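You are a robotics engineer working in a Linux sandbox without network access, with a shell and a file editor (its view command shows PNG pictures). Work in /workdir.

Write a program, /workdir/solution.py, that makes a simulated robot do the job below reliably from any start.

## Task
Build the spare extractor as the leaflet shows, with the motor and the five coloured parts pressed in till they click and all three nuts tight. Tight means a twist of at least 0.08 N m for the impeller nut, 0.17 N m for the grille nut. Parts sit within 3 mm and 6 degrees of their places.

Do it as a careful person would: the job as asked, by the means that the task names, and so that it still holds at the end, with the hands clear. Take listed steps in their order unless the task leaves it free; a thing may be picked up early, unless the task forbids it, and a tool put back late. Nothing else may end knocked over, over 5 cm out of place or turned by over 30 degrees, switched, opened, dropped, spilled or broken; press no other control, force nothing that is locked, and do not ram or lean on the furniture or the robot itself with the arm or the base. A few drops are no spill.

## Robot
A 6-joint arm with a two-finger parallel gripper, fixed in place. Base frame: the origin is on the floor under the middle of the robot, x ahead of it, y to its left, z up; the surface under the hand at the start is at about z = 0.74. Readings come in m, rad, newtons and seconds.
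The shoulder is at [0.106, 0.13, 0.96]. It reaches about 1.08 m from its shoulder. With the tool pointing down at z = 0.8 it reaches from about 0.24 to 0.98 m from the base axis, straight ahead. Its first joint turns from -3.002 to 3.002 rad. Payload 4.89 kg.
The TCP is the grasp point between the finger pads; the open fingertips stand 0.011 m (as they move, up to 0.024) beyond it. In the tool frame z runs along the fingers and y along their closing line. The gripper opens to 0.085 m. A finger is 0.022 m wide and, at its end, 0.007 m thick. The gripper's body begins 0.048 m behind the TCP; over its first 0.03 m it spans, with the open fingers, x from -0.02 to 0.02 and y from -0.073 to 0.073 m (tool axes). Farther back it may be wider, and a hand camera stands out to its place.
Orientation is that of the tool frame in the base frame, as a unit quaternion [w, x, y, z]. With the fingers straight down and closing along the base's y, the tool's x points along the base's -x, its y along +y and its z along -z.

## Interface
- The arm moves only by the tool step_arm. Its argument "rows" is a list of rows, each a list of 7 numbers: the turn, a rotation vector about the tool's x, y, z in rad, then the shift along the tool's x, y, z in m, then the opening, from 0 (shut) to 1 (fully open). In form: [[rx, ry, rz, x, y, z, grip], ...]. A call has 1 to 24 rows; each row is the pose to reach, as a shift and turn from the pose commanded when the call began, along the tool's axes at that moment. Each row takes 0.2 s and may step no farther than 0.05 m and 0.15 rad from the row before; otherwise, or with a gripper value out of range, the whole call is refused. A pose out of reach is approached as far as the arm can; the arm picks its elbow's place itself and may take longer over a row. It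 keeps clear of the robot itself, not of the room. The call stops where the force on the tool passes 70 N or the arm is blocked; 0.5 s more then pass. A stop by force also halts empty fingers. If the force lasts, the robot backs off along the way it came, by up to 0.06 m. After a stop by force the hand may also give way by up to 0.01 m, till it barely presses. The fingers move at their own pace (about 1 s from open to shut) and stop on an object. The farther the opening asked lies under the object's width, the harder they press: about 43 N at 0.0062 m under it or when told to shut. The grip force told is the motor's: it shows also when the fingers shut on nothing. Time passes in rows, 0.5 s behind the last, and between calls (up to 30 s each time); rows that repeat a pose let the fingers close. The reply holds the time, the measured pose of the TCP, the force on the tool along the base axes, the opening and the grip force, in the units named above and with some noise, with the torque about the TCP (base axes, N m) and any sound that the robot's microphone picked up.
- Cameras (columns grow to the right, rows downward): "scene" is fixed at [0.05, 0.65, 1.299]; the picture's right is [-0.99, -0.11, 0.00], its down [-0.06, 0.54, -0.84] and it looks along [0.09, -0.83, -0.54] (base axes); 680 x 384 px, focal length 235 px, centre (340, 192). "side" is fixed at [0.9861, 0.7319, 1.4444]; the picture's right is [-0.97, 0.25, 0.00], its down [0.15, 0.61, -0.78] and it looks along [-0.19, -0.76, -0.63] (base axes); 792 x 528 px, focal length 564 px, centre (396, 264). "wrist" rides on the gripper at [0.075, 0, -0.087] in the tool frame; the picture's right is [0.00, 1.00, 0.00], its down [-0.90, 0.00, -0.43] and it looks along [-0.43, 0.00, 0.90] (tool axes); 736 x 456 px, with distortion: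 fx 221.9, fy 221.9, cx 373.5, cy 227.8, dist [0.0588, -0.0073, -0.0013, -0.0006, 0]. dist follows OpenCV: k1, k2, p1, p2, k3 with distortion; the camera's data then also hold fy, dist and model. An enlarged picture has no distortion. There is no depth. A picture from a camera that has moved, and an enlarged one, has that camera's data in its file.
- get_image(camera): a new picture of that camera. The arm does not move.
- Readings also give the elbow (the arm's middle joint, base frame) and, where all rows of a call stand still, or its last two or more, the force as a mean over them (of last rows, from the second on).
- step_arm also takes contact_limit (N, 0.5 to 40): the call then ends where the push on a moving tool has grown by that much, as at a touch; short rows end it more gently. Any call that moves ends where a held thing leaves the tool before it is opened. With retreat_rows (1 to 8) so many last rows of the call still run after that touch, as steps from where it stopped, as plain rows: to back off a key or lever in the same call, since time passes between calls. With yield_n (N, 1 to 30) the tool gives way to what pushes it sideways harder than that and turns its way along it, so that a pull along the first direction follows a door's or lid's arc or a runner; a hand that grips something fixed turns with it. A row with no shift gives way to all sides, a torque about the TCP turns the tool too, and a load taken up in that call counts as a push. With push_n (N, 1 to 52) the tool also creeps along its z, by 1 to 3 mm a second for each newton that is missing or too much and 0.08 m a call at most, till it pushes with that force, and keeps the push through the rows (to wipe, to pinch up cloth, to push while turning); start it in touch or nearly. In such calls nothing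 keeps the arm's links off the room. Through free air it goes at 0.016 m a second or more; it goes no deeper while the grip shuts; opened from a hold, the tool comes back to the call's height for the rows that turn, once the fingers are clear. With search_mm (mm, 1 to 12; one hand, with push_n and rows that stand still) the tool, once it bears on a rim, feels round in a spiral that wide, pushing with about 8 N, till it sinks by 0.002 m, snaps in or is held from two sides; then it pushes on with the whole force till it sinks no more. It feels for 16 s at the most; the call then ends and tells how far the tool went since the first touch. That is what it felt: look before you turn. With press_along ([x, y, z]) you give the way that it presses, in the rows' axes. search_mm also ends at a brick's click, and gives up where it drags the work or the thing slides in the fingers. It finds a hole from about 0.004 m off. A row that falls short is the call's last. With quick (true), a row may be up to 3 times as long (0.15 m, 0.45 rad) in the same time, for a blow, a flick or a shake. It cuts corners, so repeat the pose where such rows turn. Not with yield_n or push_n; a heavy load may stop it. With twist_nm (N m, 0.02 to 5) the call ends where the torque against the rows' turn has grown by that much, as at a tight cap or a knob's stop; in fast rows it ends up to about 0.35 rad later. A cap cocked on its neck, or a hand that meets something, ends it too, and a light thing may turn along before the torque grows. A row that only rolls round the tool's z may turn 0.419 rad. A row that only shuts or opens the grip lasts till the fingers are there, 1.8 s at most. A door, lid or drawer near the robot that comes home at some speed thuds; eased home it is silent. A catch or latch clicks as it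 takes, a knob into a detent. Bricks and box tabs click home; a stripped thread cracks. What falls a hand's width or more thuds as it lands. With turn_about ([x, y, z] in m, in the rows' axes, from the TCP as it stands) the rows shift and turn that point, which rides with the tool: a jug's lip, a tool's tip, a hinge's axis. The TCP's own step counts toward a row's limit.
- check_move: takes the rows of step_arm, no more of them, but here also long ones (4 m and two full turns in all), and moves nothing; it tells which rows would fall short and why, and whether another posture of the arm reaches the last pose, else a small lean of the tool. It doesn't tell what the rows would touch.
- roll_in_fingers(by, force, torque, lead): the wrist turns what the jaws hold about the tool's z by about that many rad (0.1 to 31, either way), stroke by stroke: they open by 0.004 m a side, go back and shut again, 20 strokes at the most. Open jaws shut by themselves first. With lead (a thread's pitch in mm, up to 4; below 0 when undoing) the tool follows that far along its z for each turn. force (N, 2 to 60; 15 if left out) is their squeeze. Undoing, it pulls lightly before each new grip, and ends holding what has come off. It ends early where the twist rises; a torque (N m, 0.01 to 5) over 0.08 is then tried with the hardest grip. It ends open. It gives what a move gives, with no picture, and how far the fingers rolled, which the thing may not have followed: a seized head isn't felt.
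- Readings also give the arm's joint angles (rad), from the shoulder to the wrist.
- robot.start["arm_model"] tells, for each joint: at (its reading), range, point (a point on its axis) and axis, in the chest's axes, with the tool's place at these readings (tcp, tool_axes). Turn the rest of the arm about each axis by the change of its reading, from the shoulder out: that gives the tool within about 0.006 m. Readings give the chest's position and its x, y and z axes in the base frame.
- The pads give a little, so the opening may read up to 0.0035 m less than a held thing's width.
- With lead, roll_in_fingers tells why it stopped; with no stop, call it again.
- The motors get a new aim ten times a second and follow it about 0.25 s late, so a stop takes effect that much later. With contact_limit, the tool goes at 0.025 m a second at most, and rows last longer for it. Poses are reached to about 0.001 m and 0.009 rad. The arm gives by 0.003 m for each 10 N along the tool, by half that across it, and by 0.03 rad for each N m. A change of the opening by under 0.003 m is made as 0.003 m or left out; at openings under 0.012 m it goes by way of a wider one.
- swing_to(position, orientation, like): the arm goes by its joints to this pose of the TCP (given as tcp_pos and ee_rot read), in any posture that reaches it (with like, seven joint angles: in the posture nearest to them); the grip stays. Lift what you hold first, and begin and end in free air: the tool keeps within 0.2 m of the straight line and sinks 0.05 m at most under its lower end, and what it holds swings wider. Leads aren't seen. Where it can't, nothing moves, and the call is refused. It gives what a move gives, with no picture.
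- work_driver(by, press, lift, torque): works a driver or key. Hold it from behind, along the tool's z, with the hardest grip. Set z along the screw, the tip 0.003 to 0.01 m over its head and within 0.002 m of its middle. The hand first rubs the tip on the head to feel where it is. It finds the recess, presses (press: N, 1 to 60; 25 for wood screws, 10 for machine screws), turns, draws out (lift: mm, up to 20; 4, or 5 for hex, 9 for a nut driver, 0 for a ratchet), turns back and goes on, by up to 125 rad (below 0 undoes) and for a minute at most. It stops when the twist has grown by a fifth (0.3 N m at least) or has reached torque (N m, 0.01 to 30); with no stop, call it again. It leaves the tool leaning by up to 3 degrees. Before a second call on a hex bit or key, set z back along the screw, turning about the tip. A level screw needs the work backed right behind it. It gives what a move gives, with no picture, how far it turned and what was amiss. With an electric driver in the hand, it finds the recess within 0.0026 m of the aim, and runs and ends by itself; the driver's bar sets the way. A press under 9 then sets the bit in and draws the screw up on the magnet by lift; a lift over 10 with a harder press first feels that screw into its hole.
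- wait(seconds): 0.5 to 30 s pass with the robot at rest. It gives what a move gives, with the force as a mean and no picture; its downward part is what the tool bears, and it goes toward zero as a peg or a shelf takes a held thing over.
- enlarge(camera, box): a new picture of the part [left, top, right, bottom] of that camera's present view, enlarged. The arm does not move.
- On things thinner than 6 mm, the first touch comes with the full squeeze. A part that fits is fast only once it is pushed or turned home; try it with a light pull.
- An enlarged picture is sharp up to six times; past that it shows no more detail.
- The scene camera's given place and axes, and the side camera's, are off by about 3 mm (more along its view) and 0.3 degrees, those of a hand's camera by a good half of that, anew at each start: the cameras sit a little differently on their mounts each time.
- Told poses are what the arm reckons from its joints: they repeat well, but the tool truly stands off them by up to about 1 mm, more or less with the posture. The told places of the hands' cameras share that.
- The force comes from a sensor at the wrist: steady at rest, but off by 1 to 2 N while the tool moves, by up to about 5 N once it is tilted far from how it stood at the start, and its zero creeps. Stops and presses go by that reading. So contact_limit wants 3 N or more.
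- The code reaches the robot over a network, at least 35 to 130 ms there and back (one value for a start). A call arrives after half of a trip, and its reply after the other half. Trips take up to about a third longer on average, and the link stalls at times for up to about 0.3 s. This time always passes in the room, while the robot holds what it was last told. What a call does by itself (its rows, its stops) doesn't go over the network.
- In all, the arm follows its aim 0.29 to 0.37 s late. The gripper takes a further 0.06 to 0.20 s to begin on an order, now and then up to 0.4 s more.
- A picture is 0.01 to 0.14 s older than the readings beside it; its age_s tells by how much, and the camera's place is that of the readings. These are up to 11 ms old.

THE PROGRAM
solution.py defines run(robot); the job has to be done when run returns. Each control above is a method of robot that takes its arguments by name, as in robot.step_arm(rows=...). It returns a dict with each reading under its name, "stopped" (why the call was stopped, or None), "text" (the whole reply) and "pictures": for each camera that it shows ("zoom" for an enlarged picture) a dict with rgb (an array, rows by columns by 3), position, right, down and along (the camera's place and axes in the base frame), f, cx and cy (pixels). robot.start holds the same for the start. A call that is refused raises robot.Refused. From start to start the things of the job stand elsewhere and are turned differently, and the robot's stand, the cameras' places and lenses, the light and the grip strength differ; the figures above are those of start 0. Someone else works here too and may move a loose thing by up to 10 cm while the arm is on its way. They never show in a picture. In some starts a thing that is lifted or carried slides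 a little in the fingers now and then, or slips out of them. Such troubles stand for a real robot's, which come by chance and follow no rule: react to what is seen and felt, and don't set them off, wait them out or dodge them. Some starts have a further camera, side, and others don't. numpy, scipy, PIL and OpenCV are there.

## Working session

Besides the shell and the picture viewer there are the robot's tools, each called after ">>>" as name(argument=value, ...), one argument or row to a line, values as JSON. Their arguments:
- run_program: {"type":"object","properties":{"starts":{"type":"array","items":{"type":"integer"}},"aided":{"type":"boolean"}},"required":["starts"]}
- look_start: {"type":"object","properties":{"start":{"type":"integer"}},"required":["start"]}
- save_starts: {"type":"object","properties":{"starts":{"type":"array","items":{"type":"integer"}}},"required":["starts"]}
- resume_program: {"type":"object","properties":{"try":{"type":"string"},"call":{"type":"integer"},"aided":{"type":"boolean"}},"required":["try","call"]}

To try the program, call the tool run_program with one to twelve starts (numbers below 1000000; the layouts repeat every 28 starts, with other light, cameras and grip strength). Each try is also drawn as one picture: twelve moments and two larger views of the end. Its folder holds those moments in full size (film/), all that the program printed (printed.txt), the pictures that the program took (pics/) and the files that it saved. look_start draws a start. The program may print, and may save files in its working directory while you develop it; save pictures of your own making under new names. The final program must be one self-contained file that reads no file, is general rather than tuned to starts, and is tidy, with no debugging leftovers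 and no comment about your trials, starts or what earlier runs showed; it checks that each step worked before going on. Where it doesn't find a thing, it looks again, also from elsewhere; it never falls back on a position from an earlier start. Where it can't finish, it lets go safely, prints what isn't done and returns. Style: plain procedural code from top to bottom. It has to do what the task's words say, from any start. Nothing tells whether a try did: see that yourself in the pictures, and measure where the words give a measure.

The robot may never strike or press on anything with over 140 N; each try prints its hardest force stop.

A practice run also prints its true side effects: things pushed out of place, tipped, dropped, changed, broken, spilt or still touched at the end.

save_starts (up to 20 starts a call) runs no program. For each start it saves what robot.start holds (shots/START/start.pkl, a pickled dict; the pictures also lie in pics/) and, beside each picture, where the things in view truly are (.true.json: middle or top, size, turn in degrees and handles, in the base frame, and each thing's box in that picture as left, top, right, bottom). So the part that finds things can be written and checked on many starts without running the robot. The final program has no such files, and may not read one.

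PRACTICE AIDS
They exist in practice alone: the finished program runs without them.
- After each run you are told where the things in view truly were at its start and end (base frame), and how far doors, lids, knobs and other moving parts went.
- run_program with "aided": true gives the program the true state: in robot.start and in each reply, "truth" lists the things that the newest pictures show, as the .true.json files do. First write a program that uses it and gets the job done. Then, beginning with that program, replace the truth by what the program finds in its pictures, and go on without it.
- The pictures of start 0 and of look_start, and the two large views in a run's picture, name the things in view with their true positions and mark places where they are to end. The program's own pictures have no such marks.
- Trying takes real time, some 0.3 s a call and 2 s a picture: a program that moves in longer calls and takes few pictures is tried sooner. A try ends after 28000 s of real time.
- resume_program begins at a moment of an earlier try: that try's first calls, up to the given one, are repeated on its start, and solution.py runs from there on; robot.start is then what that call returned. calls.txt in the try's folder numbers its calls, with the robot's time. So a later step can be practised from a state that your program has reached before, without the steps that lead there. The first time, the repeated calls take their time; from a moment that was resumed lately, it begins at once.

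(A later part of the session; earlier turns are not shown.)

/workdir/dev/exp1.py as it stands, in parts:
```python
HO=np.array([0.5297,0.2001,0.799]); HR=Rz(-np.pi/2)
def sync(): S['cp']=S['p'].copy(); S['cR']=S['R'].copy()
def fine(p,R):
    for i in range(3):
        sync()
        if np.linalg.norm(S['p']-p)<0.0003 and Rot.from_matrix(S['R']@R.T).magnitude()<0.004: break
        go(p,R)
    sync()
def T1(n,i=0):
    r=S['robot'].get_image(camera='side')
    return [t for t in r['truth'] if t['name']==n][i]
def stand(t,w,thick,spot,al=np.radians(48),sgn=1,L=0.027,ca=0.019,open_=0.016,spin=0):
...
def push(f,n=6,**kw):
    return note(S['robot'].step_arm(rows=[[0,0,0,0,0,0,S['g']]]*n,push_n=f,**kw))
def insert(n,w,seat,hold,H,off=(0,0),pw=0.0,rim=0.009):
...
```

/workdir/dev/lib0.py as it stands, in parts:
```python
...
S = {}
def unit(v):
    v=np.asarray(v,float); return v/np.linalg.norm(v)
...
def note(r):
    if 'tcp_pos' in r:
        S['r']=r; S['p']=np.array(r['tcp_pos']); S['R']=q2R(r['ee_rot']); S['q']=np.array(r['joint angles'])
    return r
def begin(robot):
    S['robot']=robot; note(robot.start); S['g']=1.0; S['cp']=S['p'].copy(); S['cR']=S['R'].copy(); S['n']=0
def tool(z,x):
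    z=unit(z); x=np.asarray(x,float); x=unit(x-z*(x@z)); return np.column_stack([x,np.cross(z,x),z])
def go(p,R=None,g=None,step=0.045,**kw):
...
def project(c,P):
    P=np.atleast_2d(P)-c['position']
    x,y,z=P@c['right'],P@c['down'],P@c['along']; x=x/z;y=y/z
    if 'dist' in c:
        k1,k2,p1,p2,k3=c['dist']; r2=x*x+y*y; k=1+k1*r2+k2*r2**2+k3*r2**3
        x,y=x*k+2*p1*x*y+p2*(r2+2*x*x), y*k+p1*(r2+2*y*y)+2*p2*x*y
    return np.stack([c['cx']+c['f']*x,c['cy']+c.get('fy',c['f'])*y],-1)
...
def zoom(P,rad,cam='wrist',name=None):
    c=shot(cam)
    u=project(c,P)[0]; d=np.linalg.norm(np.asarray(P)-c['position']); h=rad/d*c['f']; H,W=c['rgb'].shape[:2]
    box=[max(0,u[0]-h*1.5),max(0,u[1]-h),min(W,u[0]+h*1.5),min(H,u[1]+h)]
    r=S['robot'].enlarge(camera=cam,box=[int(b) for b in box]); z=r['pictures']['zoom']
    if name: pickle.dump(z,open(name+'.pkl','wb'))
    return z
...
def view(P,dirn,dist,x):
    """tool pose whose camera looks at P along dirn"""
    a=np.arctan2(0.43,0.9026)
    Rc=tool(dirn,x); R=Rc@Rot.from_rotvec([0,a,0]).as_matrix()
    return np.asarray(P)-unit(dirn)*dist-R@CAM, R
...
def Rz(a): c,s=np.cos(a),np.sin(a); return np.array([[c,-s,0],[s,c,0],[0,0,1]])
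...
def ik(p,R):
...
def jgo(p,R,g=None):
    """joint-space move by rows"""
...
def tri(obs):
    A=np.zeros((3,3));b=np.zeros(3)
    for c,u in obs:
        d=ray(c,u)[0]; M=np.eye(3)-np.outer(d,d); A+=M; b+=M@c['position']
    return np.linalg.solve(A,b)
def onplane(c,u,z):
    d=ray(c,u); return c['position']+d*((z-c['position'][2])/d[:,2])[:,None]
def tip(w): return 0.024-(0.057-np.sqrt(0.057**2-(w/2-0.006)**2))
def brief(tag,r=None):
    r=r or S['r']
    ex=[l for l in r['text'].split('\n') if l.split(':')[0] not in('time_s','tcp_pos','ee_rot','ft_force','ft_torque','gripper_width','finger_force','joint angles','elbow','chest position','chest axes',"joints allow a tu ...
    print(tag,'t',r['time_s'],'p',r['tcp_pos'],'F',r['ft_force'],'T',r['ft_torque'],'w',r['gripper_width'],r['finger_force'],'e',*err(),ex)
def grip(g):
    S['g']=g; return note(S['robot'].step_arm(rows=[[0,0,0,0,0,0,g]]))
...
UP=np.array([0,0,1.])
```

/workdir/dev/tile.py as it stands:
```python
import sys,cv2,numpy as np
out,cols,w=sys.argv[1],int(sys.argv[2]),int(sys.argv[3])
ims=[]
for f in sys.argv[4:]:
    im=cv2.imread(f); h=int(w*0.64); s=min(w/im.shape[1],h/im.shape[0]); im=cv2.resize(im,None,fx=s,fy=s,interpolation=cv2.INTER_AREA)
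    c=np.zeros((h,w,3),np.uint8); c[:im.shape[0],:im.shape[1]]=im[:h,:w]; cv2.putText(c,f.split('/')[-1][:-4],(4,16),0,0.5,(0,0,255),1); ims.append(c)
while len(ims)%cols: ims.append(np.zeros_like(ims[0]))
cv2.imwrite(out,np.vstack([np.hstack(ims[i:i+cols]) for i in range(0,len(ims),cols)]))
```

```bash
cd /workdir; grep -v '^stopped' runs/010_start10/printed.txt | sed -e 's/stopped in row [0-9]*: the force on the tool changed.*/TOUCH/' -e 's/ T \[[^]]*\]//' -e 's/ e \[[^]]*\] \[[^]]*\]//' -e "s/'size': [^]]*\], //" -e "s/'mean force[^']*'//" | grep -v -E '^(pick|at|shut|regrasp)' | cut -c1-220 | head -70
```

```text
===== timer module
dz [ 0.3        -0.27893126  0.47430841]
{'name': 'timer module', 'centre': [0.5, -0.171, 0.753], 'yaw': 0.0, 'tilt': 0, 'foot_top_z': [0.74, 0.767]}
touch t 57.1 p [0.4598, 0.2659, 0.8423] F [-0.2, -0.8, -1.1] w 0.022 21.9 ["TOUCH
dz [ 0.1        -0.2         6.51972173]
push t 59.0 p [0.46, 0.266, 0.8411] F [-3.7, -1.1, 15.7] w 0.022 21.4 []
dz [ 0.3        -0.1         5.31972173]
{'name': 'timer module', 'centre': [0.46, 0.266, 0.819], 'yaw': 90.0, 'tilt': 0, 'foot_top_z': [0.805, 0.832]}
top t 68.2 p [0.4602, 0.2665, 0.856] F [-0.2, 0.3, 1.5] w 0.0 28.9 ["TOUCH
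dz [0.5        0.4        6.31666912]
press20 t 70.0 p [0.4606, 0.2661, 0.855] F [-2.7, 0.9, 19.2] w 0.0 29.5 []
dz [0.9        0.         5.31666912]
press30 t 71.9 p [0.4608, 0.2667, 0.8534] F [-3.6, 0.5, 30.2] w 0.0 26.8 []
dz [1.1        0.6        3.71666912]
press40 t 73.7 p [0.4603, 0.2667, 0.8495] F [-8.7, -2.6, 39.6] w 0.0 27.0 [, 'heard: snap']
dz [ 0.6         0.6        -0.18333088]
{'name': 'timer module', 'centre': [0.46, 0.266, 0.812], 'yaw': 90.0, 'tilt': 1, 'foot_top_z': [0.799, 0.826]}
===== terminal block
dz [-0.1         0.13460175 -0.67747791]
{'name': 'terminal block', 'centre': [0.5, -0.171, 0.753], 'yaw': 0.0, 'tilt': 0, 'foot_top_z': [0.74, 0.767]}
touch t 131.4 p [0.602, 0.2646, 0.8443] F [-3.0, 0.5, 1.6] w 0.0161 22.5 ["TOUCH
dz [0.3        0.5        8.33509853]
search t 144.9 p [0.5977, 0.2639, 0.841] F [-1.0, 0.4, 1.2] w 0.0161 22.1 [, 'the tool went since the first touch: [-0.0043, -0.0007, -0.0029]', 'stopped in row 6: it sank and bears again, or is held from two sides; the 
dz [-4.         -0.2         5.03509853]
{'name': 'terminal block', 'centre': [0.6, 0.264, 0.821], 'yaw': 90.0, 'tilt': 7, 'foot_top_z': [0.807, 0.836]}
top t 154.1 p [0.6029, 0.2642, 0.8562] F [0.3, 0.4, 0.4] w 0.0 28.8 ["TOUCH
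dz [1.2        0.1        6.51666912]
press20 t 156.0 p [0.6034, 0.2641, 0.8541] F [-0.4, -0.5, 19.6] w 0.0 26.5 []
dz [1.7        0.         4.41666912]
press30 t 157.9 p [0.6033, 0.2642, 0.8497] F [-3.7, -1.8, 29.6] w 0.0 26.5 [, 'heard: snap']
dz [1.6        0.1        0.01666912]
{'name': 'terminal block', 'centre': [0.602, 0.264, 0.813], 'yaw': 90.0, 'tilt': 0, 'foot_top_z': [0.799, 0.826]}
===== humidity sensor
dz [ 0.3        -0.54502621  0.04559627]
{'name': 'humidity sensor', 'centre': [0.5, -0.171, 0.753], 'yaw': 0.0, 'tilt': 0, 'foot_top_z': [0.74, 0.767]}
touch t 222.2 p [0.462, 0.1333, 0.8445] F [0.0, 0.0, 1.7] w 0.018 22.6 ["TOUCH
dz [2.3        1.2        8.57900212]
search t 233.1 p [0.4598, 0.1321, 0.8399] F [1.3, -0.1, -0.3] w 0.018 21.9 [, 'the tool went since the first touch: [-0.002, -0.0013, -0.0046]', 'stopped in row 6: it sank and bears again, or is held from two sides; the 
dz [0.1        0.         3.97900212]
{'name': 'humidity sensor', 'centre': [0.46, 0.132, 0.821], 'yaw': 91.0, 'tilt': 1, 'foot_top_z': [0.808, 0.835]}
top t 242.4 p [0.4598, 0.1318, 0.856] F [0.2, 0.0, 0.4] w 0.0 28.4 ["TOUCH
dz [ 0.1        -0.3         6.31666912]
press20 t 244.2 p [0.4604, 0.1317, 0.8537] F [-2.1, -0.6, 18.9] w 0.0 29.0 []
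dz [ 0.7        -0.4         4.01666912]
press30 t 246.1 p [0.4601, 0.1318, 0.8497] F [-5.3, 0.1, 29.9] w 0.0 26.8 [, 'heard: snap']
dz [ 0.4        -0.3         0.01666912]
{'name': 'humidity sensor', 'centre': [0.46, 0.132, 0.812], 'yaw': 91.0, 'tilt': 0, 'foot_top_z': [0.799, 0.826]}
===== motor capacitor
dz [ 0.7        -1.13969866 -0.17060939]
{'name': 'motor capacitor', 'centre': [0.5, -0.171, 0.753], 'yaw': 99.0, 'tilt': 0, 'foot_top_z': [0.74, 0.767]}
touch t 303.0 p [0.5979, 0.1318, 0.8413] F [0.9, 0.4, -5.0] w 0.0195 22.0 ["TOUCH
dz [ 0.2       -0.3        5.4405241]
push t 304.9 p [0.5977, 0.1317, 0.8401] F [-4.0, 0.1, 14.1] w 0.0195 22.5 []
dz [ 1.11022302e-13 -4.00000000e-01  4.24052410e+00]
{'name': 'motor capacitor', 'centre': [0.598, 0.132, 0.816], 'yaw': -171.0, 'tilt': 0, 'foot_top_z': [0.803, 0.83]}
top t 314.8 p [0.5974, 0.1315, 0.8536] F [0.7, 0.3, 0.6] w 0.0 28.3 ["TOUCH
dz [-0.3        -0.6         3.91666912]
press20 t 316.7 p [0.5979, 0.1319, 0.8499] F [-3.3, 0.0, 17.4] w 0.0 26.9 [, 'heard: snap']
dz [ 0.2        -0.2         0.21666912]
{'name': 'motor capacitor', 'centre': [0.598, 0.132, 0.813], 'yaw': -171.0, 'tilt': 1, 'foot_top_z': [0.799, 0.826]}
===== pilot lamp
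dz [ 0.1        -0.42785761 -0.56851983]
{'name': 'pilot lamp', 'centre': [0.5, -0.171, 0.754], 'yaw': 81.0, 'tilt': 180, 'foot_top_z': [0.74, 0.767]}
touch t 379.2 p [0.4556, 0.1999, 0.8434] F [0.7, 0.2, 0.3] w 0.0136 21.0 ["TOUCH
dz [ 0.9       -0.2        7.4087726]
search t 382.6 p [0.4553, 0.1996, 0.8357] F [0.9, 0.3, 0.0] w 0.0136 21.4 [, 'the tool went since the first touch: [-0.0009, -0.0002, -0.008]', 'stopped in row 6: it sank and bears again, or is held from two sides; the c
dz [ 0.6       -0.5       -0.2912274]
Traceback (most recent call last):
```

```bash
cd /workdir
python3 - <<'E'
s=open('dev/exp1.py').read()
s=s.replace("""    return [t for t in r['truth'] if t['name']==n][i]""","""    L=[t for t in r['truth'] if t['name']==n]
    if not L: L=[t for t in S['robot'].get_image(camera='wrist')['truth'] if t['name']==n]
    return L[i] if L else None""")
open('dev/exp1.py','w').write(s)
E
cat dev/lib0.py dev/exp1.py > solution.py; cat >> solution.py <<'E'
def run(robot):
    begin(robot); S['g']=0.3
    s=HO+HR@[0,-.075,0]+UP*(0.027+tip(0)); R=S['R']
    grip(0); go(s+UP*0.015); fine(s+UP*0.015,R); go(s-UP*0.003,contact_limit=6); brief('top'); print('dz',(S['p']-s)*1000)
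    for f in(20,30,45):
        r=push(f); brief(f'press{f}'); print('dz',(S['p']-s)*1000)
    sync(); go(S['cp']+UP*0.1); sync()
    spot=(0.5,-0.17)
    print('===== motor')
    stand(T1('fan motor'),.04,.04,spot,L=0.08,ca=0.028)
    c=np.array(T1('fan motor')['centre']); jgo(*view(c,[1,0,-0.7],0.2,[-1,0,0]),g=1); zoom(c,0.05,name='motor')
    insert('fan motor',0.04,np.array([0,0,-0.039]),0.029,0.04,pw=0.016,rim=0.026)
    for n,i,rad in(('fan impeller',0,.05),('inlet ring',0,.06),('impeller nut',0,.02),('grille nut',0,.02),('fan grille',0,.13)):
        c=np.array(T1(n,i)['centre'])
        for k,d in enumerate([[0.3,0,-1],[1,0,-0.8]]):
            jgo(S['cp']*[1,1,0]+UP*0.95,S['cR'])
            p,R=view(c,d,0.25 if rad<.1 else .35,[-1,0,0])
            if ik(p,R) is None: continue
            jgo(p*[1,1,0]+UP*0.95,R,g=1); go(p); zoom(c,rad,name=n.replace(' ','_')+str(k))
    jgo(S['cp']*[1,1,0]+UP*0.95,S['cR'])
E
```

```text
(no output)
```

>>> resume_program(
  try="010_start10",
  call=258,
  aided=true,
)

```text
start 10: the program ran to its end; ended at 525 s after 123 calls; force stops 0; side effects: none; picture: runs/011_start10/film.png
truly, at the start (base frame, m): inlet ring middle [0.703, -0.231, 0.754], turned -35.0 degrees; fan impeller middle [0.611, 0.025, 0.752], turned -106.0 degrees; fan grille middle [0.591, 0.601, 0.766], turned -87.0 degrees; timer module middle [0.636, -0.086, 0.751], turned -57.0 degrees; humidity sensor middle [0.348, -0.059, 0.749], turned 144.0 degrees; terminal block middle [0.342, 0.062, 0.748], turned -57.0 degrees; motor capacitor middle [0.57, 0.428, 0.75], turned 16.0 degrees; pilot lamp middle [0.422, 0.598, 0.747], turned -70.0 degrees; fan motor middle [0.494, 0.033, 0.76], turned -151.0 degrees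; impeller nut middle [0.405, 0.486, 0.746], turned 42.0 degrees; grille nut middle [0.682, 0.235, 0.747], turned 171.0 degrees; grille nut middle [0.419, 0.027, 0.747], turned -38.0 degrees
truly, at the end (base frame, m): inlet ring middle [0.703, -0.231, 0.754], turned -35.0 degrees; fan impeller middle [0.611, 0.025, 0.752], turned -106.0 degrees; fan grille middle [0.591, 0.601, 0.766], turned -87.0 degrees; timer module middle [0.46, 0.266, 0.812], turned 90.0 degrees; humidity sensor middle [0.46, 0.132, 0.812], turned 91.0 degrees; terminal block middle [0.602, 0.264, 0.813], turned 90.0 degrees; motor capacitor middle [0.598, 0.132, 0.813], turned -171.0 degrees; pilot lamp middle [0.455, 0.2, 0.813], turned 175.0 degrees; fan motor middle [0.48, 0.02, 0.76], turned 32.0 degrees; impeller nut middle [0.405, 0.486, 0.746], turned 42.0 degrees; grille nut middle [0.682, 0.235, 0.747], turned 171.0 degrees; grille nut middle [0.419, 0.027, 0.747], turned -38.0 degrees
.15, 0.02] w 0.0332 0.1 e [ 0.4   0.39 -0.05] [ 0.001   0.0017 -0.0032] ['mean force: [1.26, -0.17, 1.11]']
at t 424.9 p [0.5009, -0.1667, 0.7742] F [1.4, -1.7, 1.7] T [0.07, 0.13, 0.15] w 0.0564 0.1 e [0.9  0.48 0.13] [0.0016 0.002  0.0024] []
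shut t 426.2 p [0.5009, -0.1667, 0.7742] F [1.1, -1.4, 1.3] T [0.09, 0.1, 0.12] w 0.0332 0.1 e [0.9  0.48 0.13] [0.0016 0.002  0.0024] ['mean force: [1.13, -1.66, 1.45]']
dz [ 0.9        -0.06539825 -3.17747791]
{'name': 'fan motor', 'centre': [0.494, 0.033, 0.76], 'size': [0.04, 0.04, 0.08], 'yaw': -151.0, 'tilt': 90, 'foot_top_z': [0.737, 0.782]}
regrasp t 446.3 p [0.4942, 0.0331, 0.792] F [2.9, 0.7, 3.2] T [0.0, 0.17, -0.02] w 0.0332 0.9 e [ 0.3 -0.3  0.3] [-0.002 -0.    -0.002] ['mean force: [2.63, 0.85, 4.53]']
touch t 455.2 p [0.5288, 0.2, 0.8094] F [-1.3, 0.4, 4.5] T [-0.08, 0.23, -0.05] w 0.0332 0.1 e [-0.9  -0.1   1.15] [0. 0. 0.] []
dz [-0.9        -0.1        -1.85395913]
push t 457.1 p [0.5288, 0.1999, 0.8092] F [-2.4, -0.3, 15.8] T [-0.08, 0.27, -0.04] w 0.0335 1.8 e [-0.9  -0.2   0.95] [-0.002  0.    -0.   ] ['mean force: [-1.9, -0.14, 13.6]']
dz [-0.9        -0.2        -2.05395913]
{'name': 'fan motor', 'centre': [0.48, 0.02, 0.76], 'size': [0.04, 0.04, 0.08], 'yaw': 32.0, 'tilt': 90, 'foot_top_z': [0.737, 0.783]}
top t 466.6 p [0.529, 0.2002, 0.8209] F [0.9, 0.6, 0.5] T [-0.09, 0.12, 0.01] w 0.0161 0.1 e [-0.7   0.1  -0.06] [0. 0. 0.] []
dz [-0.7         0.1        -3.06490147]
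press20 t 468.4 p [0.5291, 0.2004, 0.804] F [-4.1, 0.2, 21.2] T [0.01, 0.32, 0.02] w 0.0161 0.1 e [ -0.6    0.3  -16.96] [-0.002  0.002 -0.   ] ['mean force: [-1.99, 0.68, 12.04]']
dz [ -0.6          0.3        -19.96490147]
press30 t 470.3 p [0.5291, 0.2004, 0.804] F [-5.8, 0.4, 28.6] T [-0.14, 0.36, 0.16] w 0.0161 0.1 e [ -0.6    0.3  -16.96] [-0.002  0.002 -0.   ] ['mean force: [-5.89, 0.38, 28.51]']
dz [ -0.6          0.3        -19.96490147]
press40 t 472.1 p [0.5292, 0.2004, 0.804] F [-7.9, 0.2, 38.4] T [-0.18, 0.47, 0.18] w 0.0161 0.2 e [ -0.5    0.3  -16.96] [-0.002  0.002 -0.   ] ['mean force: [-8.18, 0.01, 38.66]']
dz [ -0.5          0.3        -19.96490147]
press50 t 474.0 p [0.5292, 0.2004, 0.804] F [-10.2, 0.9, 49.4] T [-0.66, 0.58, 0.05] w 0.0161 0.8 e [ -0.5    0.3  -16.96] [-0.002  0.002 -0.   ] ['mean force: [-10.27, -0.26, 48.59]']
dz [ -0.5          0.3        -19.96490147]
{'name': 'fan motor', 'centre': [0.48, 0.02, 0.76], 'size': [0.04, 0.04, 0.08], 'yaw': 32.0, 'tilt': 90, 'foot_top_z': [0.737, 0.783]}
```

```bash
cd /workdir; cat > dev/show.sh <<'E'
sed -e 's/stopped in row [0-9]*: the force on the tool changed.*/TOUCH/' -e 's/ T \[[^]]*\]//' -e 's/ e \[[^]]*\] \[[^]]*\]//' -e "s/'size': [^]]*\], //" -e "s/'mean force[^']*'//" $1 | grep -v '^stopped TOUCH' | cut -c1-${2:-200}
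E
sh dev/show.sh runs/011_start10/printed.txt | head -14; python3 - <<'E'
import pickle,cv2,glob
for f in glob.glob('runs/011_start10/*.pkl'):
    cv2.imwrite(f[:-4]+'.png',pickle.load(open(f,'rb'))['rgb'][:,:,::-1])
E
cd runs/011_start10; ls *.png;  python3 ../../dev/tile.py ../../dev/a.png 3 600 motor.png fan_i*.png inlet*1.png imp*1.png grille*.png fan_g*.png
```

```text
top t 389.5 p [0.4549, 0.2, 0.85] F [0.7, 0.5, 1.4] w 0.0 29.9 ["TOUCH
dz [ 0.2        -0.1         0.31666912]
press20 t 391.4 p [0.4553, 0.2001, 0.8498] F [-3.4, -0.2, 19.5] w 0.0 26.7 []
dz [0.6        0.         0.11666912]
press30 t 393.2 p [0.4553, 0.2002, 0.8498] F [-4.7, -1.4, 29.2] w 0.0 26.8 []
dz [0.6        0.1        0.11666912]
press45 t 395.1 p [0.4553, 0.2002, 0.8497] F [-7.4, -1.5, 44.9] w 0.0 27.1 []
dz [0.6        0.1        0.01666912]
===== motor
pick t 405.7 p [0.5041, 0.0159, 0.7732] F [1.2, -0.3, 1.0] w 0.0332 0.1 []
at t 424.9 p [0.5009, -0.1667, 0.7742] F [1.4, -1.7, 1.7] w 0.0564 0.1 []
shut t 426.2 p [0.5009, -0.1667, 0.7742] F [1.1, -1.4, 1.3] w 0.0332 0.1 []
dz [ 0.9        -0.06539825 -3.17747791]
{'name': 'fan motor', 'centre': [0.494, 0.033, 0.76], 'yaw': -151.0, 'tilt': 90, 'foot_top_z': [0.737, 0.782]}
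fan_grille0.png
fan_grille1.png
fan_impeller0.png
fan_impeller1.png
film.png
grille_nut0.png
grille_nut1.png
impeller_nut0.png
impeller_nut1.png
inlet_ring0.png
inlet_ring1.png
motor.png
```

View /workdir/dev/a.png

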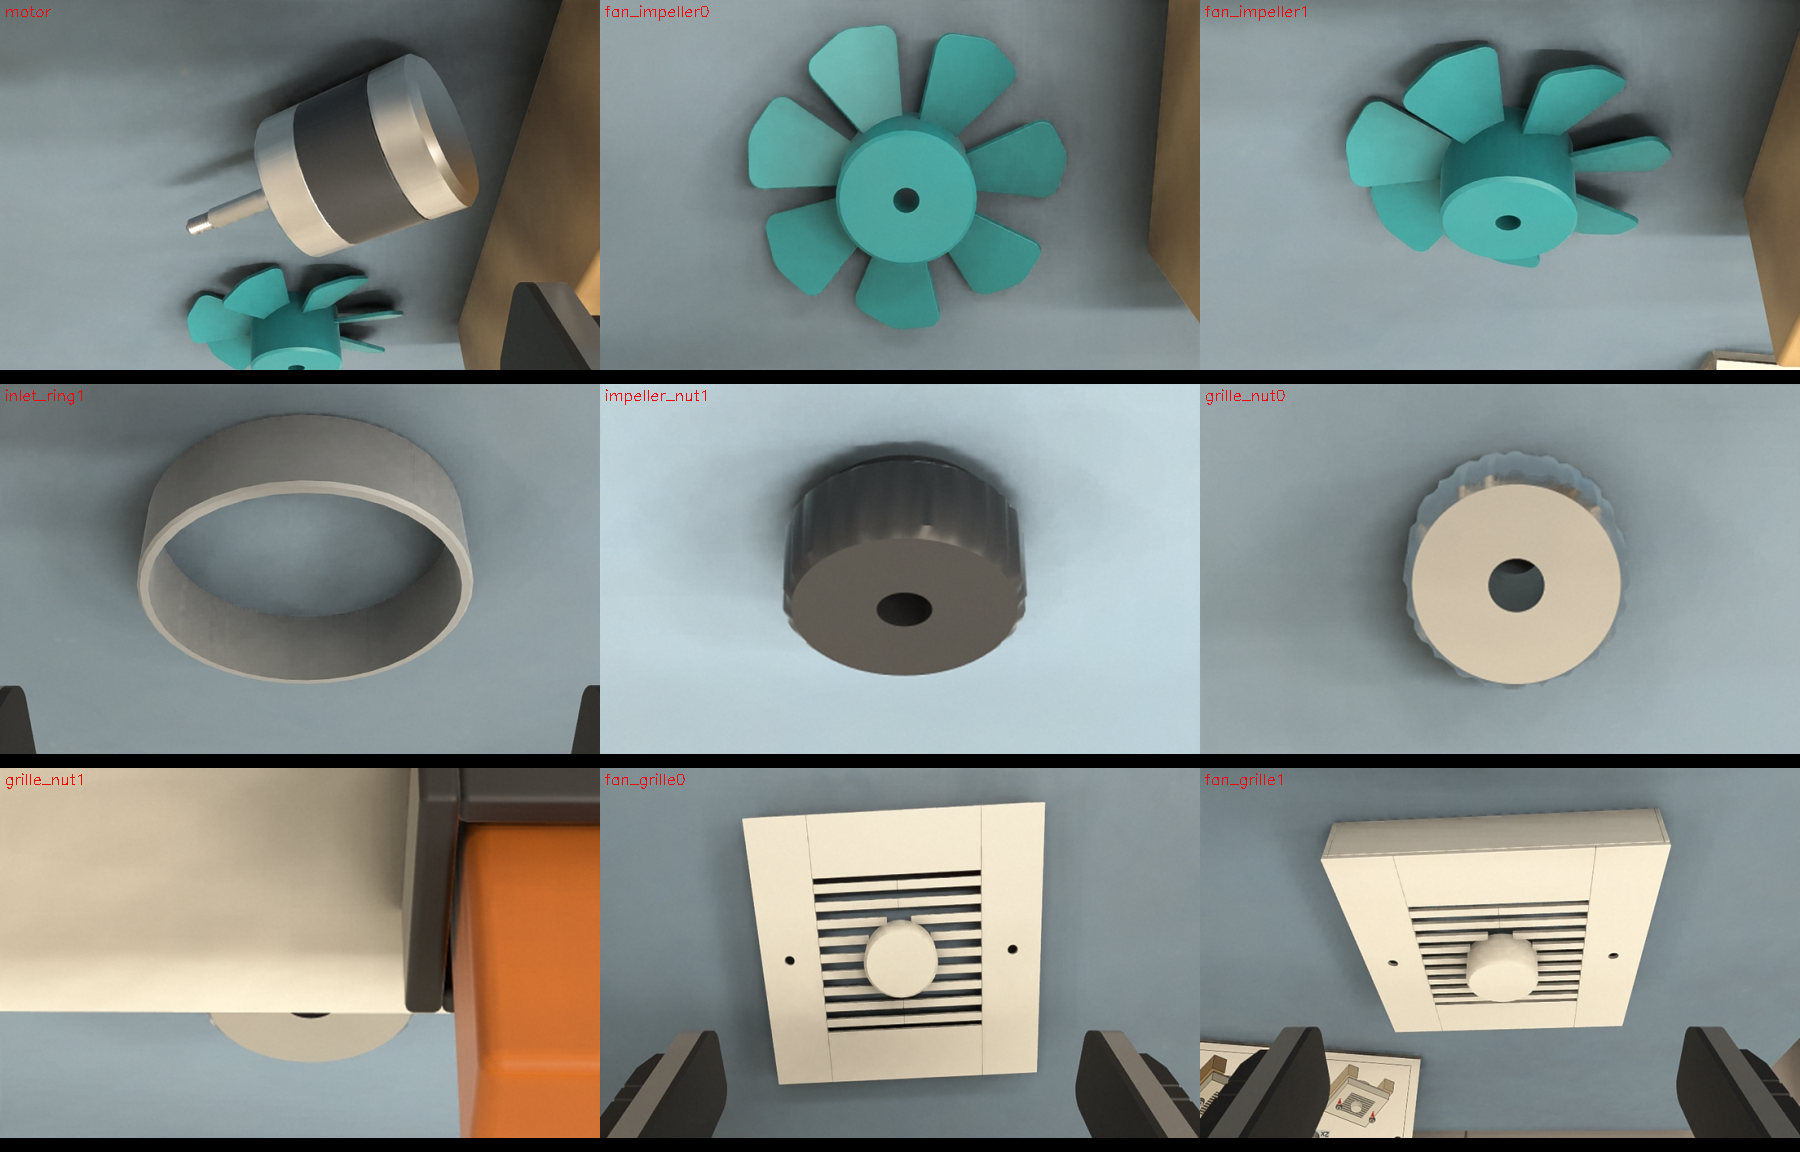

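```bash
cd /workdir; cat > dev/t.py <<'E'
import sys; sys.path.insert(0,'dev')
from lib0 import *
P=pickle.load(open('dev/P0.pkl','rb'))
def cam(v):
    A=np.column_stack([v['right'],v['down'],v['along']]); c=dict(v)
    c['position']=v['position']+A@[P['c0'],P['c1'],P['c2']]; A=A@Rot.from_rotvec([P['c3'],P['c4'],P['c5']]).as_matrix()
    c['right'],c['down'],c['along']=A.T; return c
L=lambda n:cam(pickle.load(open(f'runs/011_start10/{n}.pkl','rb')))
s=736/600
def U(col,row,x,y): return np.array([x-600*col,y-384*row])*s
def d(n,col,row,z,a,b):
    p=onplane(L(n),[U(col,row,*a),U(col,row,*b)],z); return round(np.linalg.norm(p[0]-p[1])*1000,1), np.round(p.mean(0),4)
def T(*o): return np.round(tri([(L(n),U(c,r,x,y)) for n,c,r,x,y in o]),4)
print('hub',d('fan_impeller0',1,0,.765,(836,198),(976,198)),'bore',d('fan_impeller0',1,0,.765,(893,200),(919,200)),T(('fan_impeller0',1,0,906,200),('fan_impeller1',2,0,1508,222)))
print('blade corners',T(('fan_impeller0',1,0,863,132),('fan_impeller1',2,0,1466,142)),T(('fan_impeller0',1,0,809,70),('fan_impeller1',2,0,1404,102)),T(('fan_impeller0',1,0,892,27),('fan_impeller1',2,0,1492,48)))
print('ring',d('inlet_ring1',0,1,.768,(138,580),(472,580)),d('inlet_ring1',0,1,.768,(148,582),(462,582)))
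print('inut',d('impeller_nut1',1,1,.753,(792,605),(1018,605)),d('impeller_nut1',1,1,.753,(877,609),(932,609)))
print('gnut',d('grille_nut0',2,1,.754,(1412,584),(1621,584)),d('grille_nut0',2,1,.754,(1488,585),(1545,585)))
print('grille holes',T(('fan_grille0',1,2,790,960),('fan_grille1',2,2,1393,963)),T(('fan_grille0',1,2,1013,949),('fan_grille1',2,2,1613,955)),d('fan_grille0',1,2,.772,(785,960),(795,960)))
print('corner',T(('fan_grille0',1,2,743,818),('fan_grille1',2,2,1321,859)),T(('fan_grille0',1,2,1045,802),('fan_grille1',2,2,1670,845)),'knob',d('fan_grille0',1,2,.792,(864,960),(938,960)))
print('slats',d('fan_grille0',1,2,.772,(814,879),(981,871)),d('fan_grille0',1,2,.772,(981,871),(982,1026)))
c=L('motor'); o=np.array([0.48,0.02,0.76]); y=np.radians(32); a=-np.array([np.sin(y),-np.cos(y),0])
v=unit(o-c['position']); b=unit(np.cross(a,v)); sc=10
A,B=np.meshgrid(np.arange(-50*sc,50*sc)/sc/1000,np.arange(-25*sc,25*sc)/sc/1000)
u=project(c,(o+A[...,None]*a+B[...,None]*b).reshape(-1,3)).reshape(*A.shape,2).astype(np.float32)
im=cv2.remap(c['rgb'][:,:,::-1].copy(),u[...,0]-.5,u[...,1]-.5,cv2.INTER_CUBIC)
for x in range(0,1000,100): cv2.line(im,(x,0),(x,500),(0,0,255),1)
cv2.imwrite('dev/a.png',im)
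E
python3 dev/t.py
```

```text
hub (np.float64(35.6), array([0.6102, 0.0257, 0.765 ])) bore (np.float64(6.6), array([0.6107, 0.0257, 0.765 ])) [0.6111 0.0257 0.7637]
blade corners [0.5969 0.0146 0.7485] [5.799e-01 4.000e-04 7.503e-01] [0.5698 0.0219 0.7423]
ring (np.float64(100.4), array([ 0.6909, -0.2307,  0.768 ])) (np.float64(94.7), array([ 0.6919, -0.2307,  0.768 ]))
inut (np.float64(23.9), array([0.4023, 0.4853, 0.753 ])) (np.float64(5.8), array([0.403 , 0.4852, 0.753 ]))
gnut (np.float64(22.1), array([0.6819, 0.2354, 0.754 ])) (np.float64(6.0), array([0.682 , 0.2354, 0.754 ]))
grille holes [0.5938 0.525  0.7724] [0.5862 0.6768 0.7715] (np.float64(6.8), array([0.5939, 0.525 , 0.772 ]))
corner [0.5002 0.5013 0.7724] [0.4905 0.6902 0.7725] knob (np.float64(47.6), array([0.5876, 0.6009, 0.792 ]))
slats (np.float64(108.8), array([0.5359, 0.5984, 0.772 ])) (np.float64(110.0), array([0.5882, 0.6558, 0.772 ]))
```

View /workdir/dev/a.png

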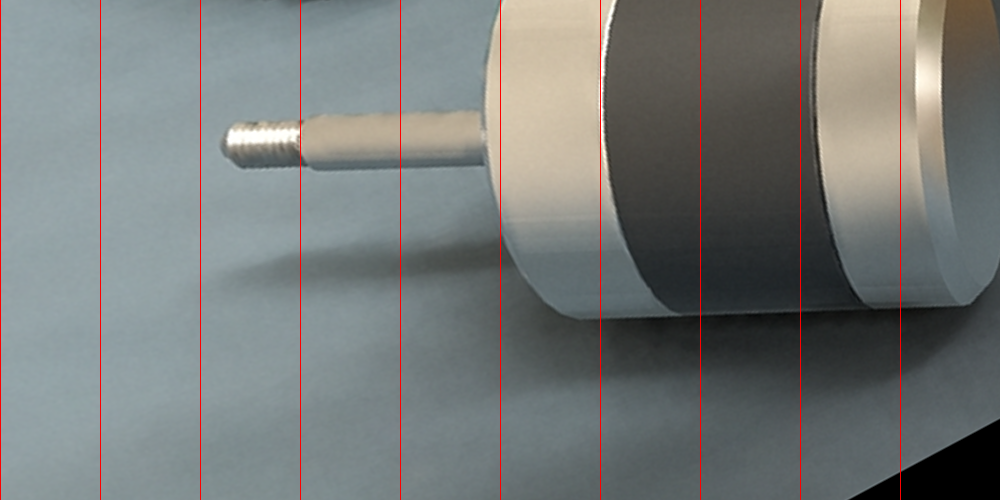

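```bash
cd /workdir; sed -i 's/o=np.array(\[0.48,0.02,0.76\]); y=np.radians(32)/o=np.array([0.494,0.033,0.76]); y=np.radians(29)/' dev/t.py; python3 dev/t.py >/dev/null
cat dev/lib0.py dev/exp1.py > solution.py; cat >> solution.py <<'E'
def hop(p,R,g=None,h=0.95):
    sync(); go(S['cp']*[1,1,0]+UP*h); jgo(p*[1,1,0]+UP*h,R,g=g); go(p)
def run(robot):
    begin(robot)
    spot=(0.5,-0.17)
    print('===== motor')
    t=T1('fan motor'); print(t); t['yaw']=32
    stand(t,.04,.04,spot,L=0.08,ca=0.028)
    c=np.array(T1('fan motor')['centre']); jgo(*view(c,[1,0,-0.7],0.2,[-1,0,0]),g=1); zoom(c,0.05,name='motor')
    insert('fan motor',0.04,np.array([0,0,-0.039]),0.029,0.04,pw=0.02,rim=0.026)
    print('===== ring')
    c=np.array(T1('inlet ring')['centre']); d=unit([1,1,0]); R=tool(-UP,[-1,1,0]); w=0.003
    p=c*[1,1,0]+d*0.0505+UP*(0.74+0.013+tip(w))
    hop(p+UP*0.03,R,g=0.25); fine(p+UP*0.02,R); go(p); grip(0); brief('ring'); go(p+UP*0.05); print(T1('inlet ring'))
    Q=Rz(np.radians(-45)); s=HO+Q@d*0.0505+UP*(0.013+tip(w)); R=Q@R
    hop(s+UP*0.02,R); fine(s+UP*0.012,R); zoom(HO,0.06); go(s-UP*0.003,contact_limit=5); brief('touch'); print('dz',(S['p']-s)*1000)
    push(12); brief('push'); print('dz',(S['p']-s)*1000); sync(); go(S['cp']+UP*0.004); grip(0.2); go(S['cp']+UP*0.08); print(T1('inlet ring'))
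    print('===== impeller')
    c=np.array(T1('fan impeller')['centre']); R=tool(-UP,[-1,0,0]); w=0.036
    p=c*[1,1,0]+UP*(0.74+0.015+tip(w))
    hop(p+UP*0.03,R,g=0.6); fine(p+UP*0.02,R); go(p,contact_limit=5); brief('at'); grip((w-.007)/.085); brief('imp'); go(p+UP*0.05); print(T1('fan impeller'))
    s=HO+UP*(0.003+0.015+tip(w))
    hop(s+UP*0.05,R); fine(s+UP*0.045,R); zoom(HO+UP*0.05,0.05); go(s-UP*0.006,contact_limit=5); brief('touch'); print('dz',(S['p']-s)*1000)
    push(12); brief('push'); print('dz',(S['p']-s)*1000); sync(); go(S['cp']+UP*0.004); grip(0.6); go(S['cp']+UP*0.08); print(T1('fan impeller'))
    zoom(HO+UP*0.03,0.03)
E
```

```text
(no output)
```

View /workdir/dev/a.png

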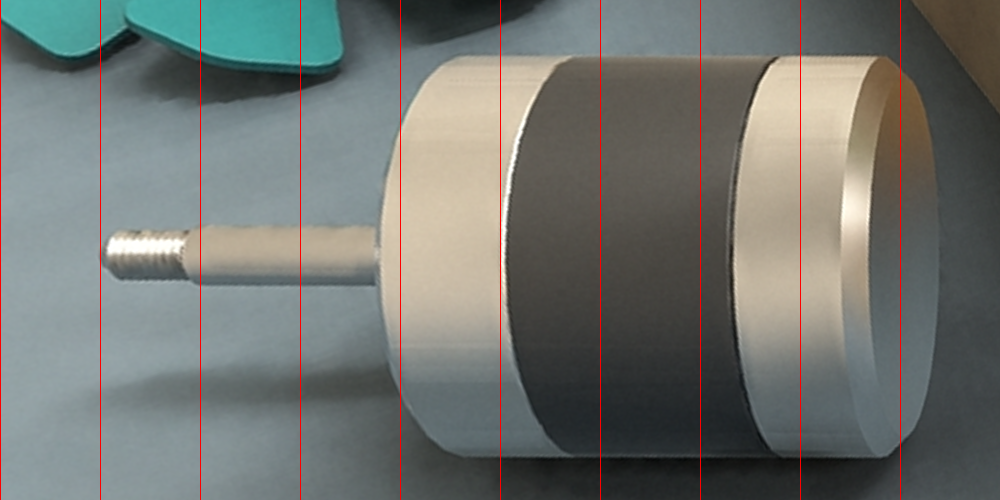

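>>> resume_program(
  try="011_start10",
  call=381,
  aided=true,
)

```text
start 10: the program ran to its end; ended at 650 s after 109 calls; force stops 0; side effects: none; picture: runs/012_start10/film.png
truly, at the start (base frame, m): inlet ring middle [0.703, -0.231, 0.754], turned -35.0 degrees; fan impeller middle [0.611, 0.025, 0.752], turned -106.0 degrees; fan grille middle [0.591, 0.601, 0.766], turned -87.0 degrees; timer module middle [0.636, -0.086, 0.751], turned -57.0 degrees; humidity sensor middle [0.348, -0.059, 0.749], turned 144.0 degrees; terminal block middle [0.342, 0.062, 0.748], turned -57.0 degrees; motor capacitor middle [0.57, 0.428, 0.75], turned 16.0 degrees; pilot lamp middle [0.422, 0.598, 0.747], turned -70.0 degrees; fan motor middle [0.494, 0.033, 0.76], turned -151.0 degrees; impeller nut middle [0.405, 0.486, 0.746], turned 42.0 degrees; grille nut middle [0.682, 0.235, 0.747], turned 171.0 degrees; grille nut middle [0.419, 0.027, 0.747], turned -38.0 degrees
truly, at the end (base frame, m): inlet ring middle [0.531, 0.2, 0.813], turned -79.0 degrees; fan impeller middle [0.53, 0.198, 0.819], turned -105.0 degrees; fan grille middle [0.591, 0.601, 0.766], turned -87.0 degrees; timer module middle [0.46, 0.266, 0.812], turned 90.0 degrees; humidity sensor middle [0.46, 0.132, 0.812], turned 91.0 degrees; terminal block middle [0.602, 0.264, 0.813], turned 90.0 degrees; motor capacitor middle [0.598, 0.132, 0.813], turned -171.0 degrees; pilot lamp middle [0.455, 0.2, 0.813], turned 175.0 degrees; fan motor middle [0.53, 0.2, 0.8], turned 80.0 degrees; impeller nut middle [0.405, 0.486, 0.746], turned 42.0 degrees; grille nut middle [0.682, 0.235, 0.747], turned 171.0 degrees; grille nut middle [0.419, 0.027, 0.747],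 turned -38.0 degrees; extractor fan leaflet middle [0.855, 0.293, 0.873], turned -100.0 degrees
, 0.04, 0.08], 'yaw': 80.0, 'tilt': 0, 'foot_top_z': [0.76, 0.84]}
===== ring
ring t 607.4 p [0.7388, -0.1955, 0.7762] F [0.9, 0.5, 0.4] T [-0.08, 0.13, 0.0] w 0.0043 32.7 e [ 0.09 -0.21 -0.62] [0. 0. 0.] ['mean force: [0.83, 0.6, 0.29]']
{'name': 'inlet ring', 'centre': [0.703, -0.231, 0.804], 'size': [0.104, 0.104, 0.028], 'yaw': -34.0, 'tilt': 0, 'foot_top_z': [0.79, 0.819]}
stopped stopped in row 1: the force on the tool changed by as much as was asked; the commanded pose now lies on the row's line, as far along as the tool got
touch t 618.0 p [0.5801, 0.2, 0.8351] F [0.4, 0.6, 0.6] T [-0.1, 0.09, 0.02] w 0.0043 33.3 e [0. 0. 0.] [0. 0. 0.] ["stopped in row 1: the force on the tool changed by as much as was asked; the commanded pose now lies on the row's line, as far along as the tool got"]
dz [-0.1        -0.1        -0.72209077]
push t 619.9 p [0.5801, 0.2001, 0.8351] F [-2.0, 0.8, 9.8] T [-0.14, 0.13, 0.0] w 0.0043 33.3 e [0.  0.1 0. ] [-0.0028  0.      0.    ] ['mean force: [-2.31, 0.17, 10.72]']
dz [-0.1         0.         -0.72209077]
{'name': 'inlet ring', 'centre': [0.531, 0.2, 0.813], 'size': [0.104, 0.104, 0.028], 'yaw': -79.0, 'tilt': 0, 'foot_top_z': [0.799, 0.827]}
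===== impeller
at t 632.4 p [0.6098, 0.0256, 0.7775] F [0.6, 0.6, -0.1] T [-0.07, 0.07, 0.01] w 0.0508 0.1 e [-1.2   0.6  -0.22] [-0.     0.002 -0.   ] []
imp t 634.4 p [0.6098, 0.0256, 0.7777] F [0.4, 0.7, -0.1] T [-0.08, 0.05, 0.0] w 0.0347 21.1 e [-1.2   0.6  -0.02] [-0.     0.002 -0.   ] ['mean force: [0.44, 0.56, -0.05]']
{'name': 'fan impeller', 'centre': [0.611, 0.024, 0.803], 'size': [0.085, 0.086, 0.025], 'yaw': -106.0, 'tilt': 0, 'foot_top_z': [0.79, 0.815]}
stopped stopped in row 2: the force on the tool changed by as much as was asked; the commanded pose now lies on the row's line, as far along as the tool got
touch t 644.9 p [0.5293, 0.2001, 0.8442] F [0.1, 0.2, 0.9] T [-0.02, 0.02, 0.01] w 0.0347 21.6 e [0. 0. 0.] [0. 0. 0.] ["stopped in row 2: the force on the tool changed by as much as was asked; the commanded pose now lies on the row's line, as far along as the tool got"]
dz [-0.4         0.          4.47747314]
push t 646.8 p [0.5293, 0.2001, 0.8442] F [-2.8, -0.4, 13.0] T [-0.03, 0.12, 0.02] w 0.0347 21.8 e [0. 0. 0.] [ 0.    -0.002  0.   ] ['mean force: [-2.35, -0.51, 10.86]']
dz [-0.4         0.          4.47747314]
{'name': 'fan impeller', 'centre': [0.53, 0.198, 0.819], 'size': [0.085, 0.086, 0.025], 'yaw': -105.0, 'tilt': 1, 'foot_top_z': [0.806, 0.832]}
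```

```bash
cd /workdir; sh dev/show.sh runs/012_start10/printed.txt | head -22; tail -1 runs/012_start10/calls.txt; python3 dev/tile.py dev/a.png 3 600 $(ls runs/012_start10/pics/*zoom.png | tail -5)
```

```text
===== motor
{'name': 'fan motor', 'centre': [0.48, 0.02, 0.76], 'yaw': 32.0, 'tilt': 90, 'foot_top_z': [0.737, 0.783]}
pick t 535.2 p [0.4681, 0.0381, 0.7733] F [1.0, 0.3, 0.4] w 0.0391 21.9 []
at t 547.9 p [0.4997, -0.1671, 0.7739] F [0.9, -1.5, 1.4] w 0.0561 0.1 []
shut t 549.7 p [0.4997, -0.1671, 0.7739] F [0.9, -1.6, 1.4] w 0.0397 22.0 []
dz [-0.3         0.13460175 -0.27747791]
{'name': 'fan motor', 'centre': [0.5, -0.17, 0.78], 'yaw': 79.0, 'tilt': 0, 'foot_top_z': [0.74, 0.82]}
regrasp t 569.7 p [0.4999, -0.1707, 0.7912] F [0.9, 0.5, 0.3] w 0.0397 21.5 []
touch t 580.3 p [0.5304, 0.2, 0.8126] F [0.6, 1.0, 0.9] w 0.0397 21.8 ["TOUCH
dz [ 0.7        -0.1         1.34604087]
push t 582.2 p [0.5306, 0.2002, 0.8123] F [-2.2, 0.4, 12.9] w 0.0397 21.7 []
dz [0.9        0.1        1.04604087]
{'name': 'fan motor', 'centre': [0.53, 0.2, 0.801], 'yaw': 80.0, 'tilt': 0, 'foot_top_z': [0.761, 0.841]}
top t 592.3 p [0.5302, 0.2002, 0.8293] F [0.7, 0.3, 1.8] w 0.0205 0.3 ["TOUCH
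dz [0.5       0.1       5.4405241]
press20 t 594.1 p [0.5303, 0.2002, 0.829] F [-0.6, 1.5, 18.2] w 0.0205 0.7 []
dz [0.6       0.1       5.1405241]
press30 t 596.0 p [0.53, 0.2004, 0.828] F [-5.9, 1.4, 31.1] w 0.0208 1.8 [, 'heard: snap']
dz [0.3       0.3       4.1405241]
{'name': 'fan motor', 'centre': [0.53, 0.2, 0.8], 'yaw': 80.0, 'tilt': 0, 'foot_top_z': [0.76, 0.84]}
===== ring
ring t 607.4 p [0.7388, -0.1955, 0.7762] F [0.9, 0.5, 0.4] w 0.0043 32.7 []
490 649.9 s enlarge
```

View /workdir/dev/a.png

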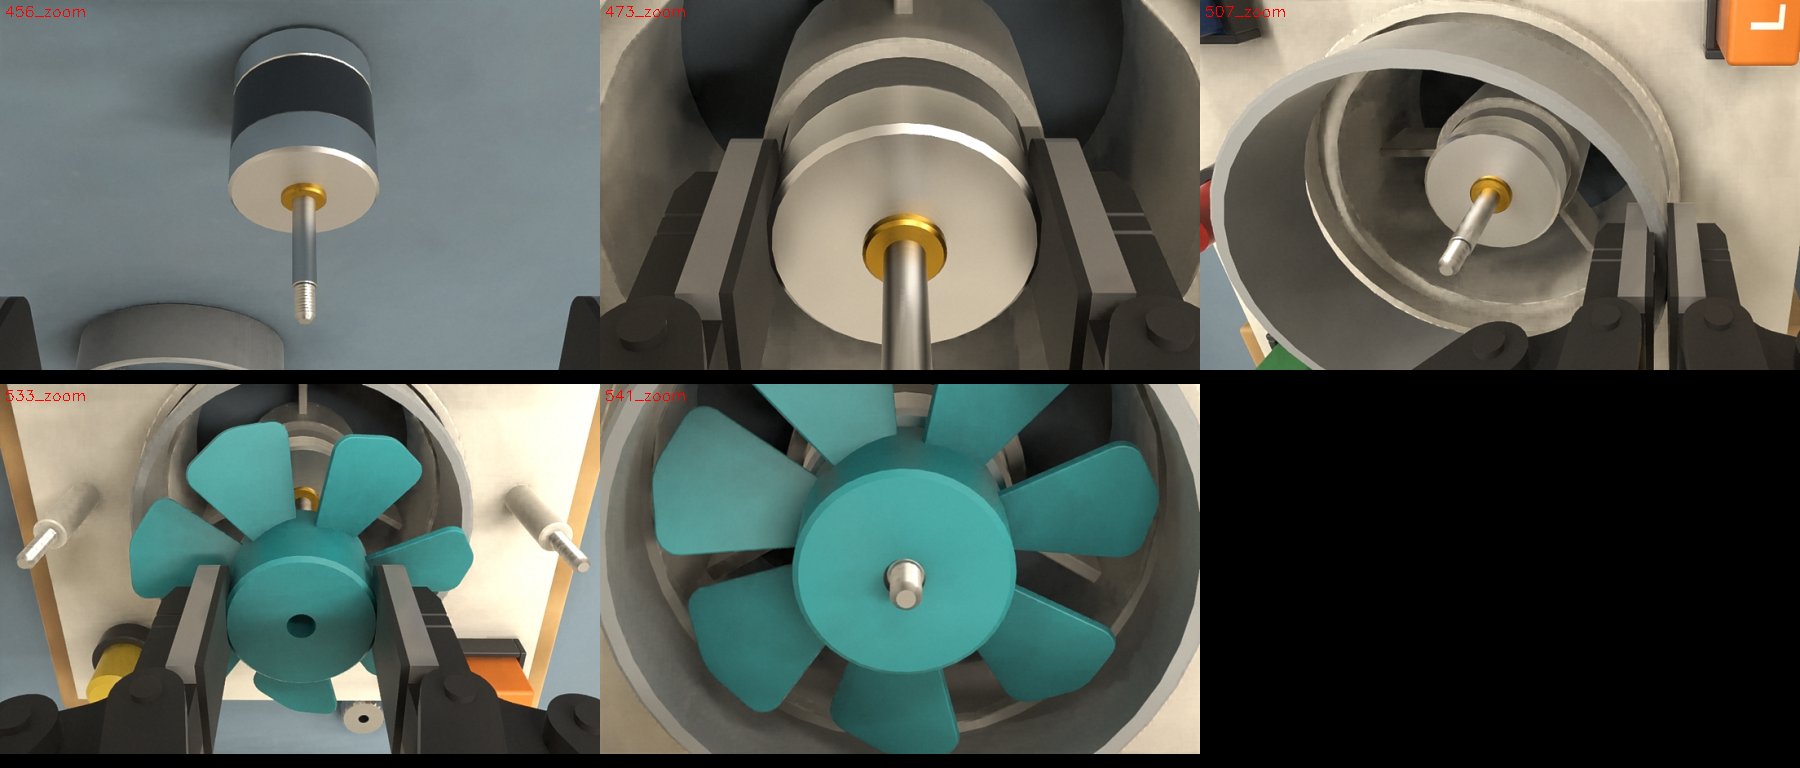

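```bash
cd /workdir
cat >> dev/exp1.py <<'E'
def hop(p,R,g=None,h=0.95):
    sync(); go(S['cp']*[1,1,0]+UP*h); jgo(p*[1,1,0]+UP*h,R,g=g); go(p)
E
cat dev/lib0.py dev/exp1.py > solution.py; cat >> solution.py <<'E'
def run(robot):
    begin(robot); S['g']=.6
    R=tool(-UP,[-1,0,0]); w=0.026
    c=np.array([0.405, 0.486, 0.746])
    p=c*[1,1,0]+UP*(0.74+0.002+tip(w))
    hop(p+UP*0.03,R,g=0.5); fine(p+UP*0.02,R); go(p,contact_limit=5); brief('at'); grip((w-.007)/.085); brief('nut'); go(p+UP*0.05); print(T1('impeller nut'))
    s=HO+UP*(0.032+0.002+tip(w))
    hop(s+UP*0.03,R); fine(s+UP*0.013,R); zoom(HO+UP*0.05,0.03); go(s-UP*0.002,contact_limit=4); brief('touch'); print('dz',(S['p']-s)*1000)
    for i in range(6):
        r=note(robot.roll_in_fingers(by=6.28,force=15,torque=0.12,lead=1.0)); brief('roll'); print('dz',(S['p']-s)*1000); print(T1('impeller nut'))
    zoom(HO+UP*0.05,0.03)
E
```

```text
(no output)
```

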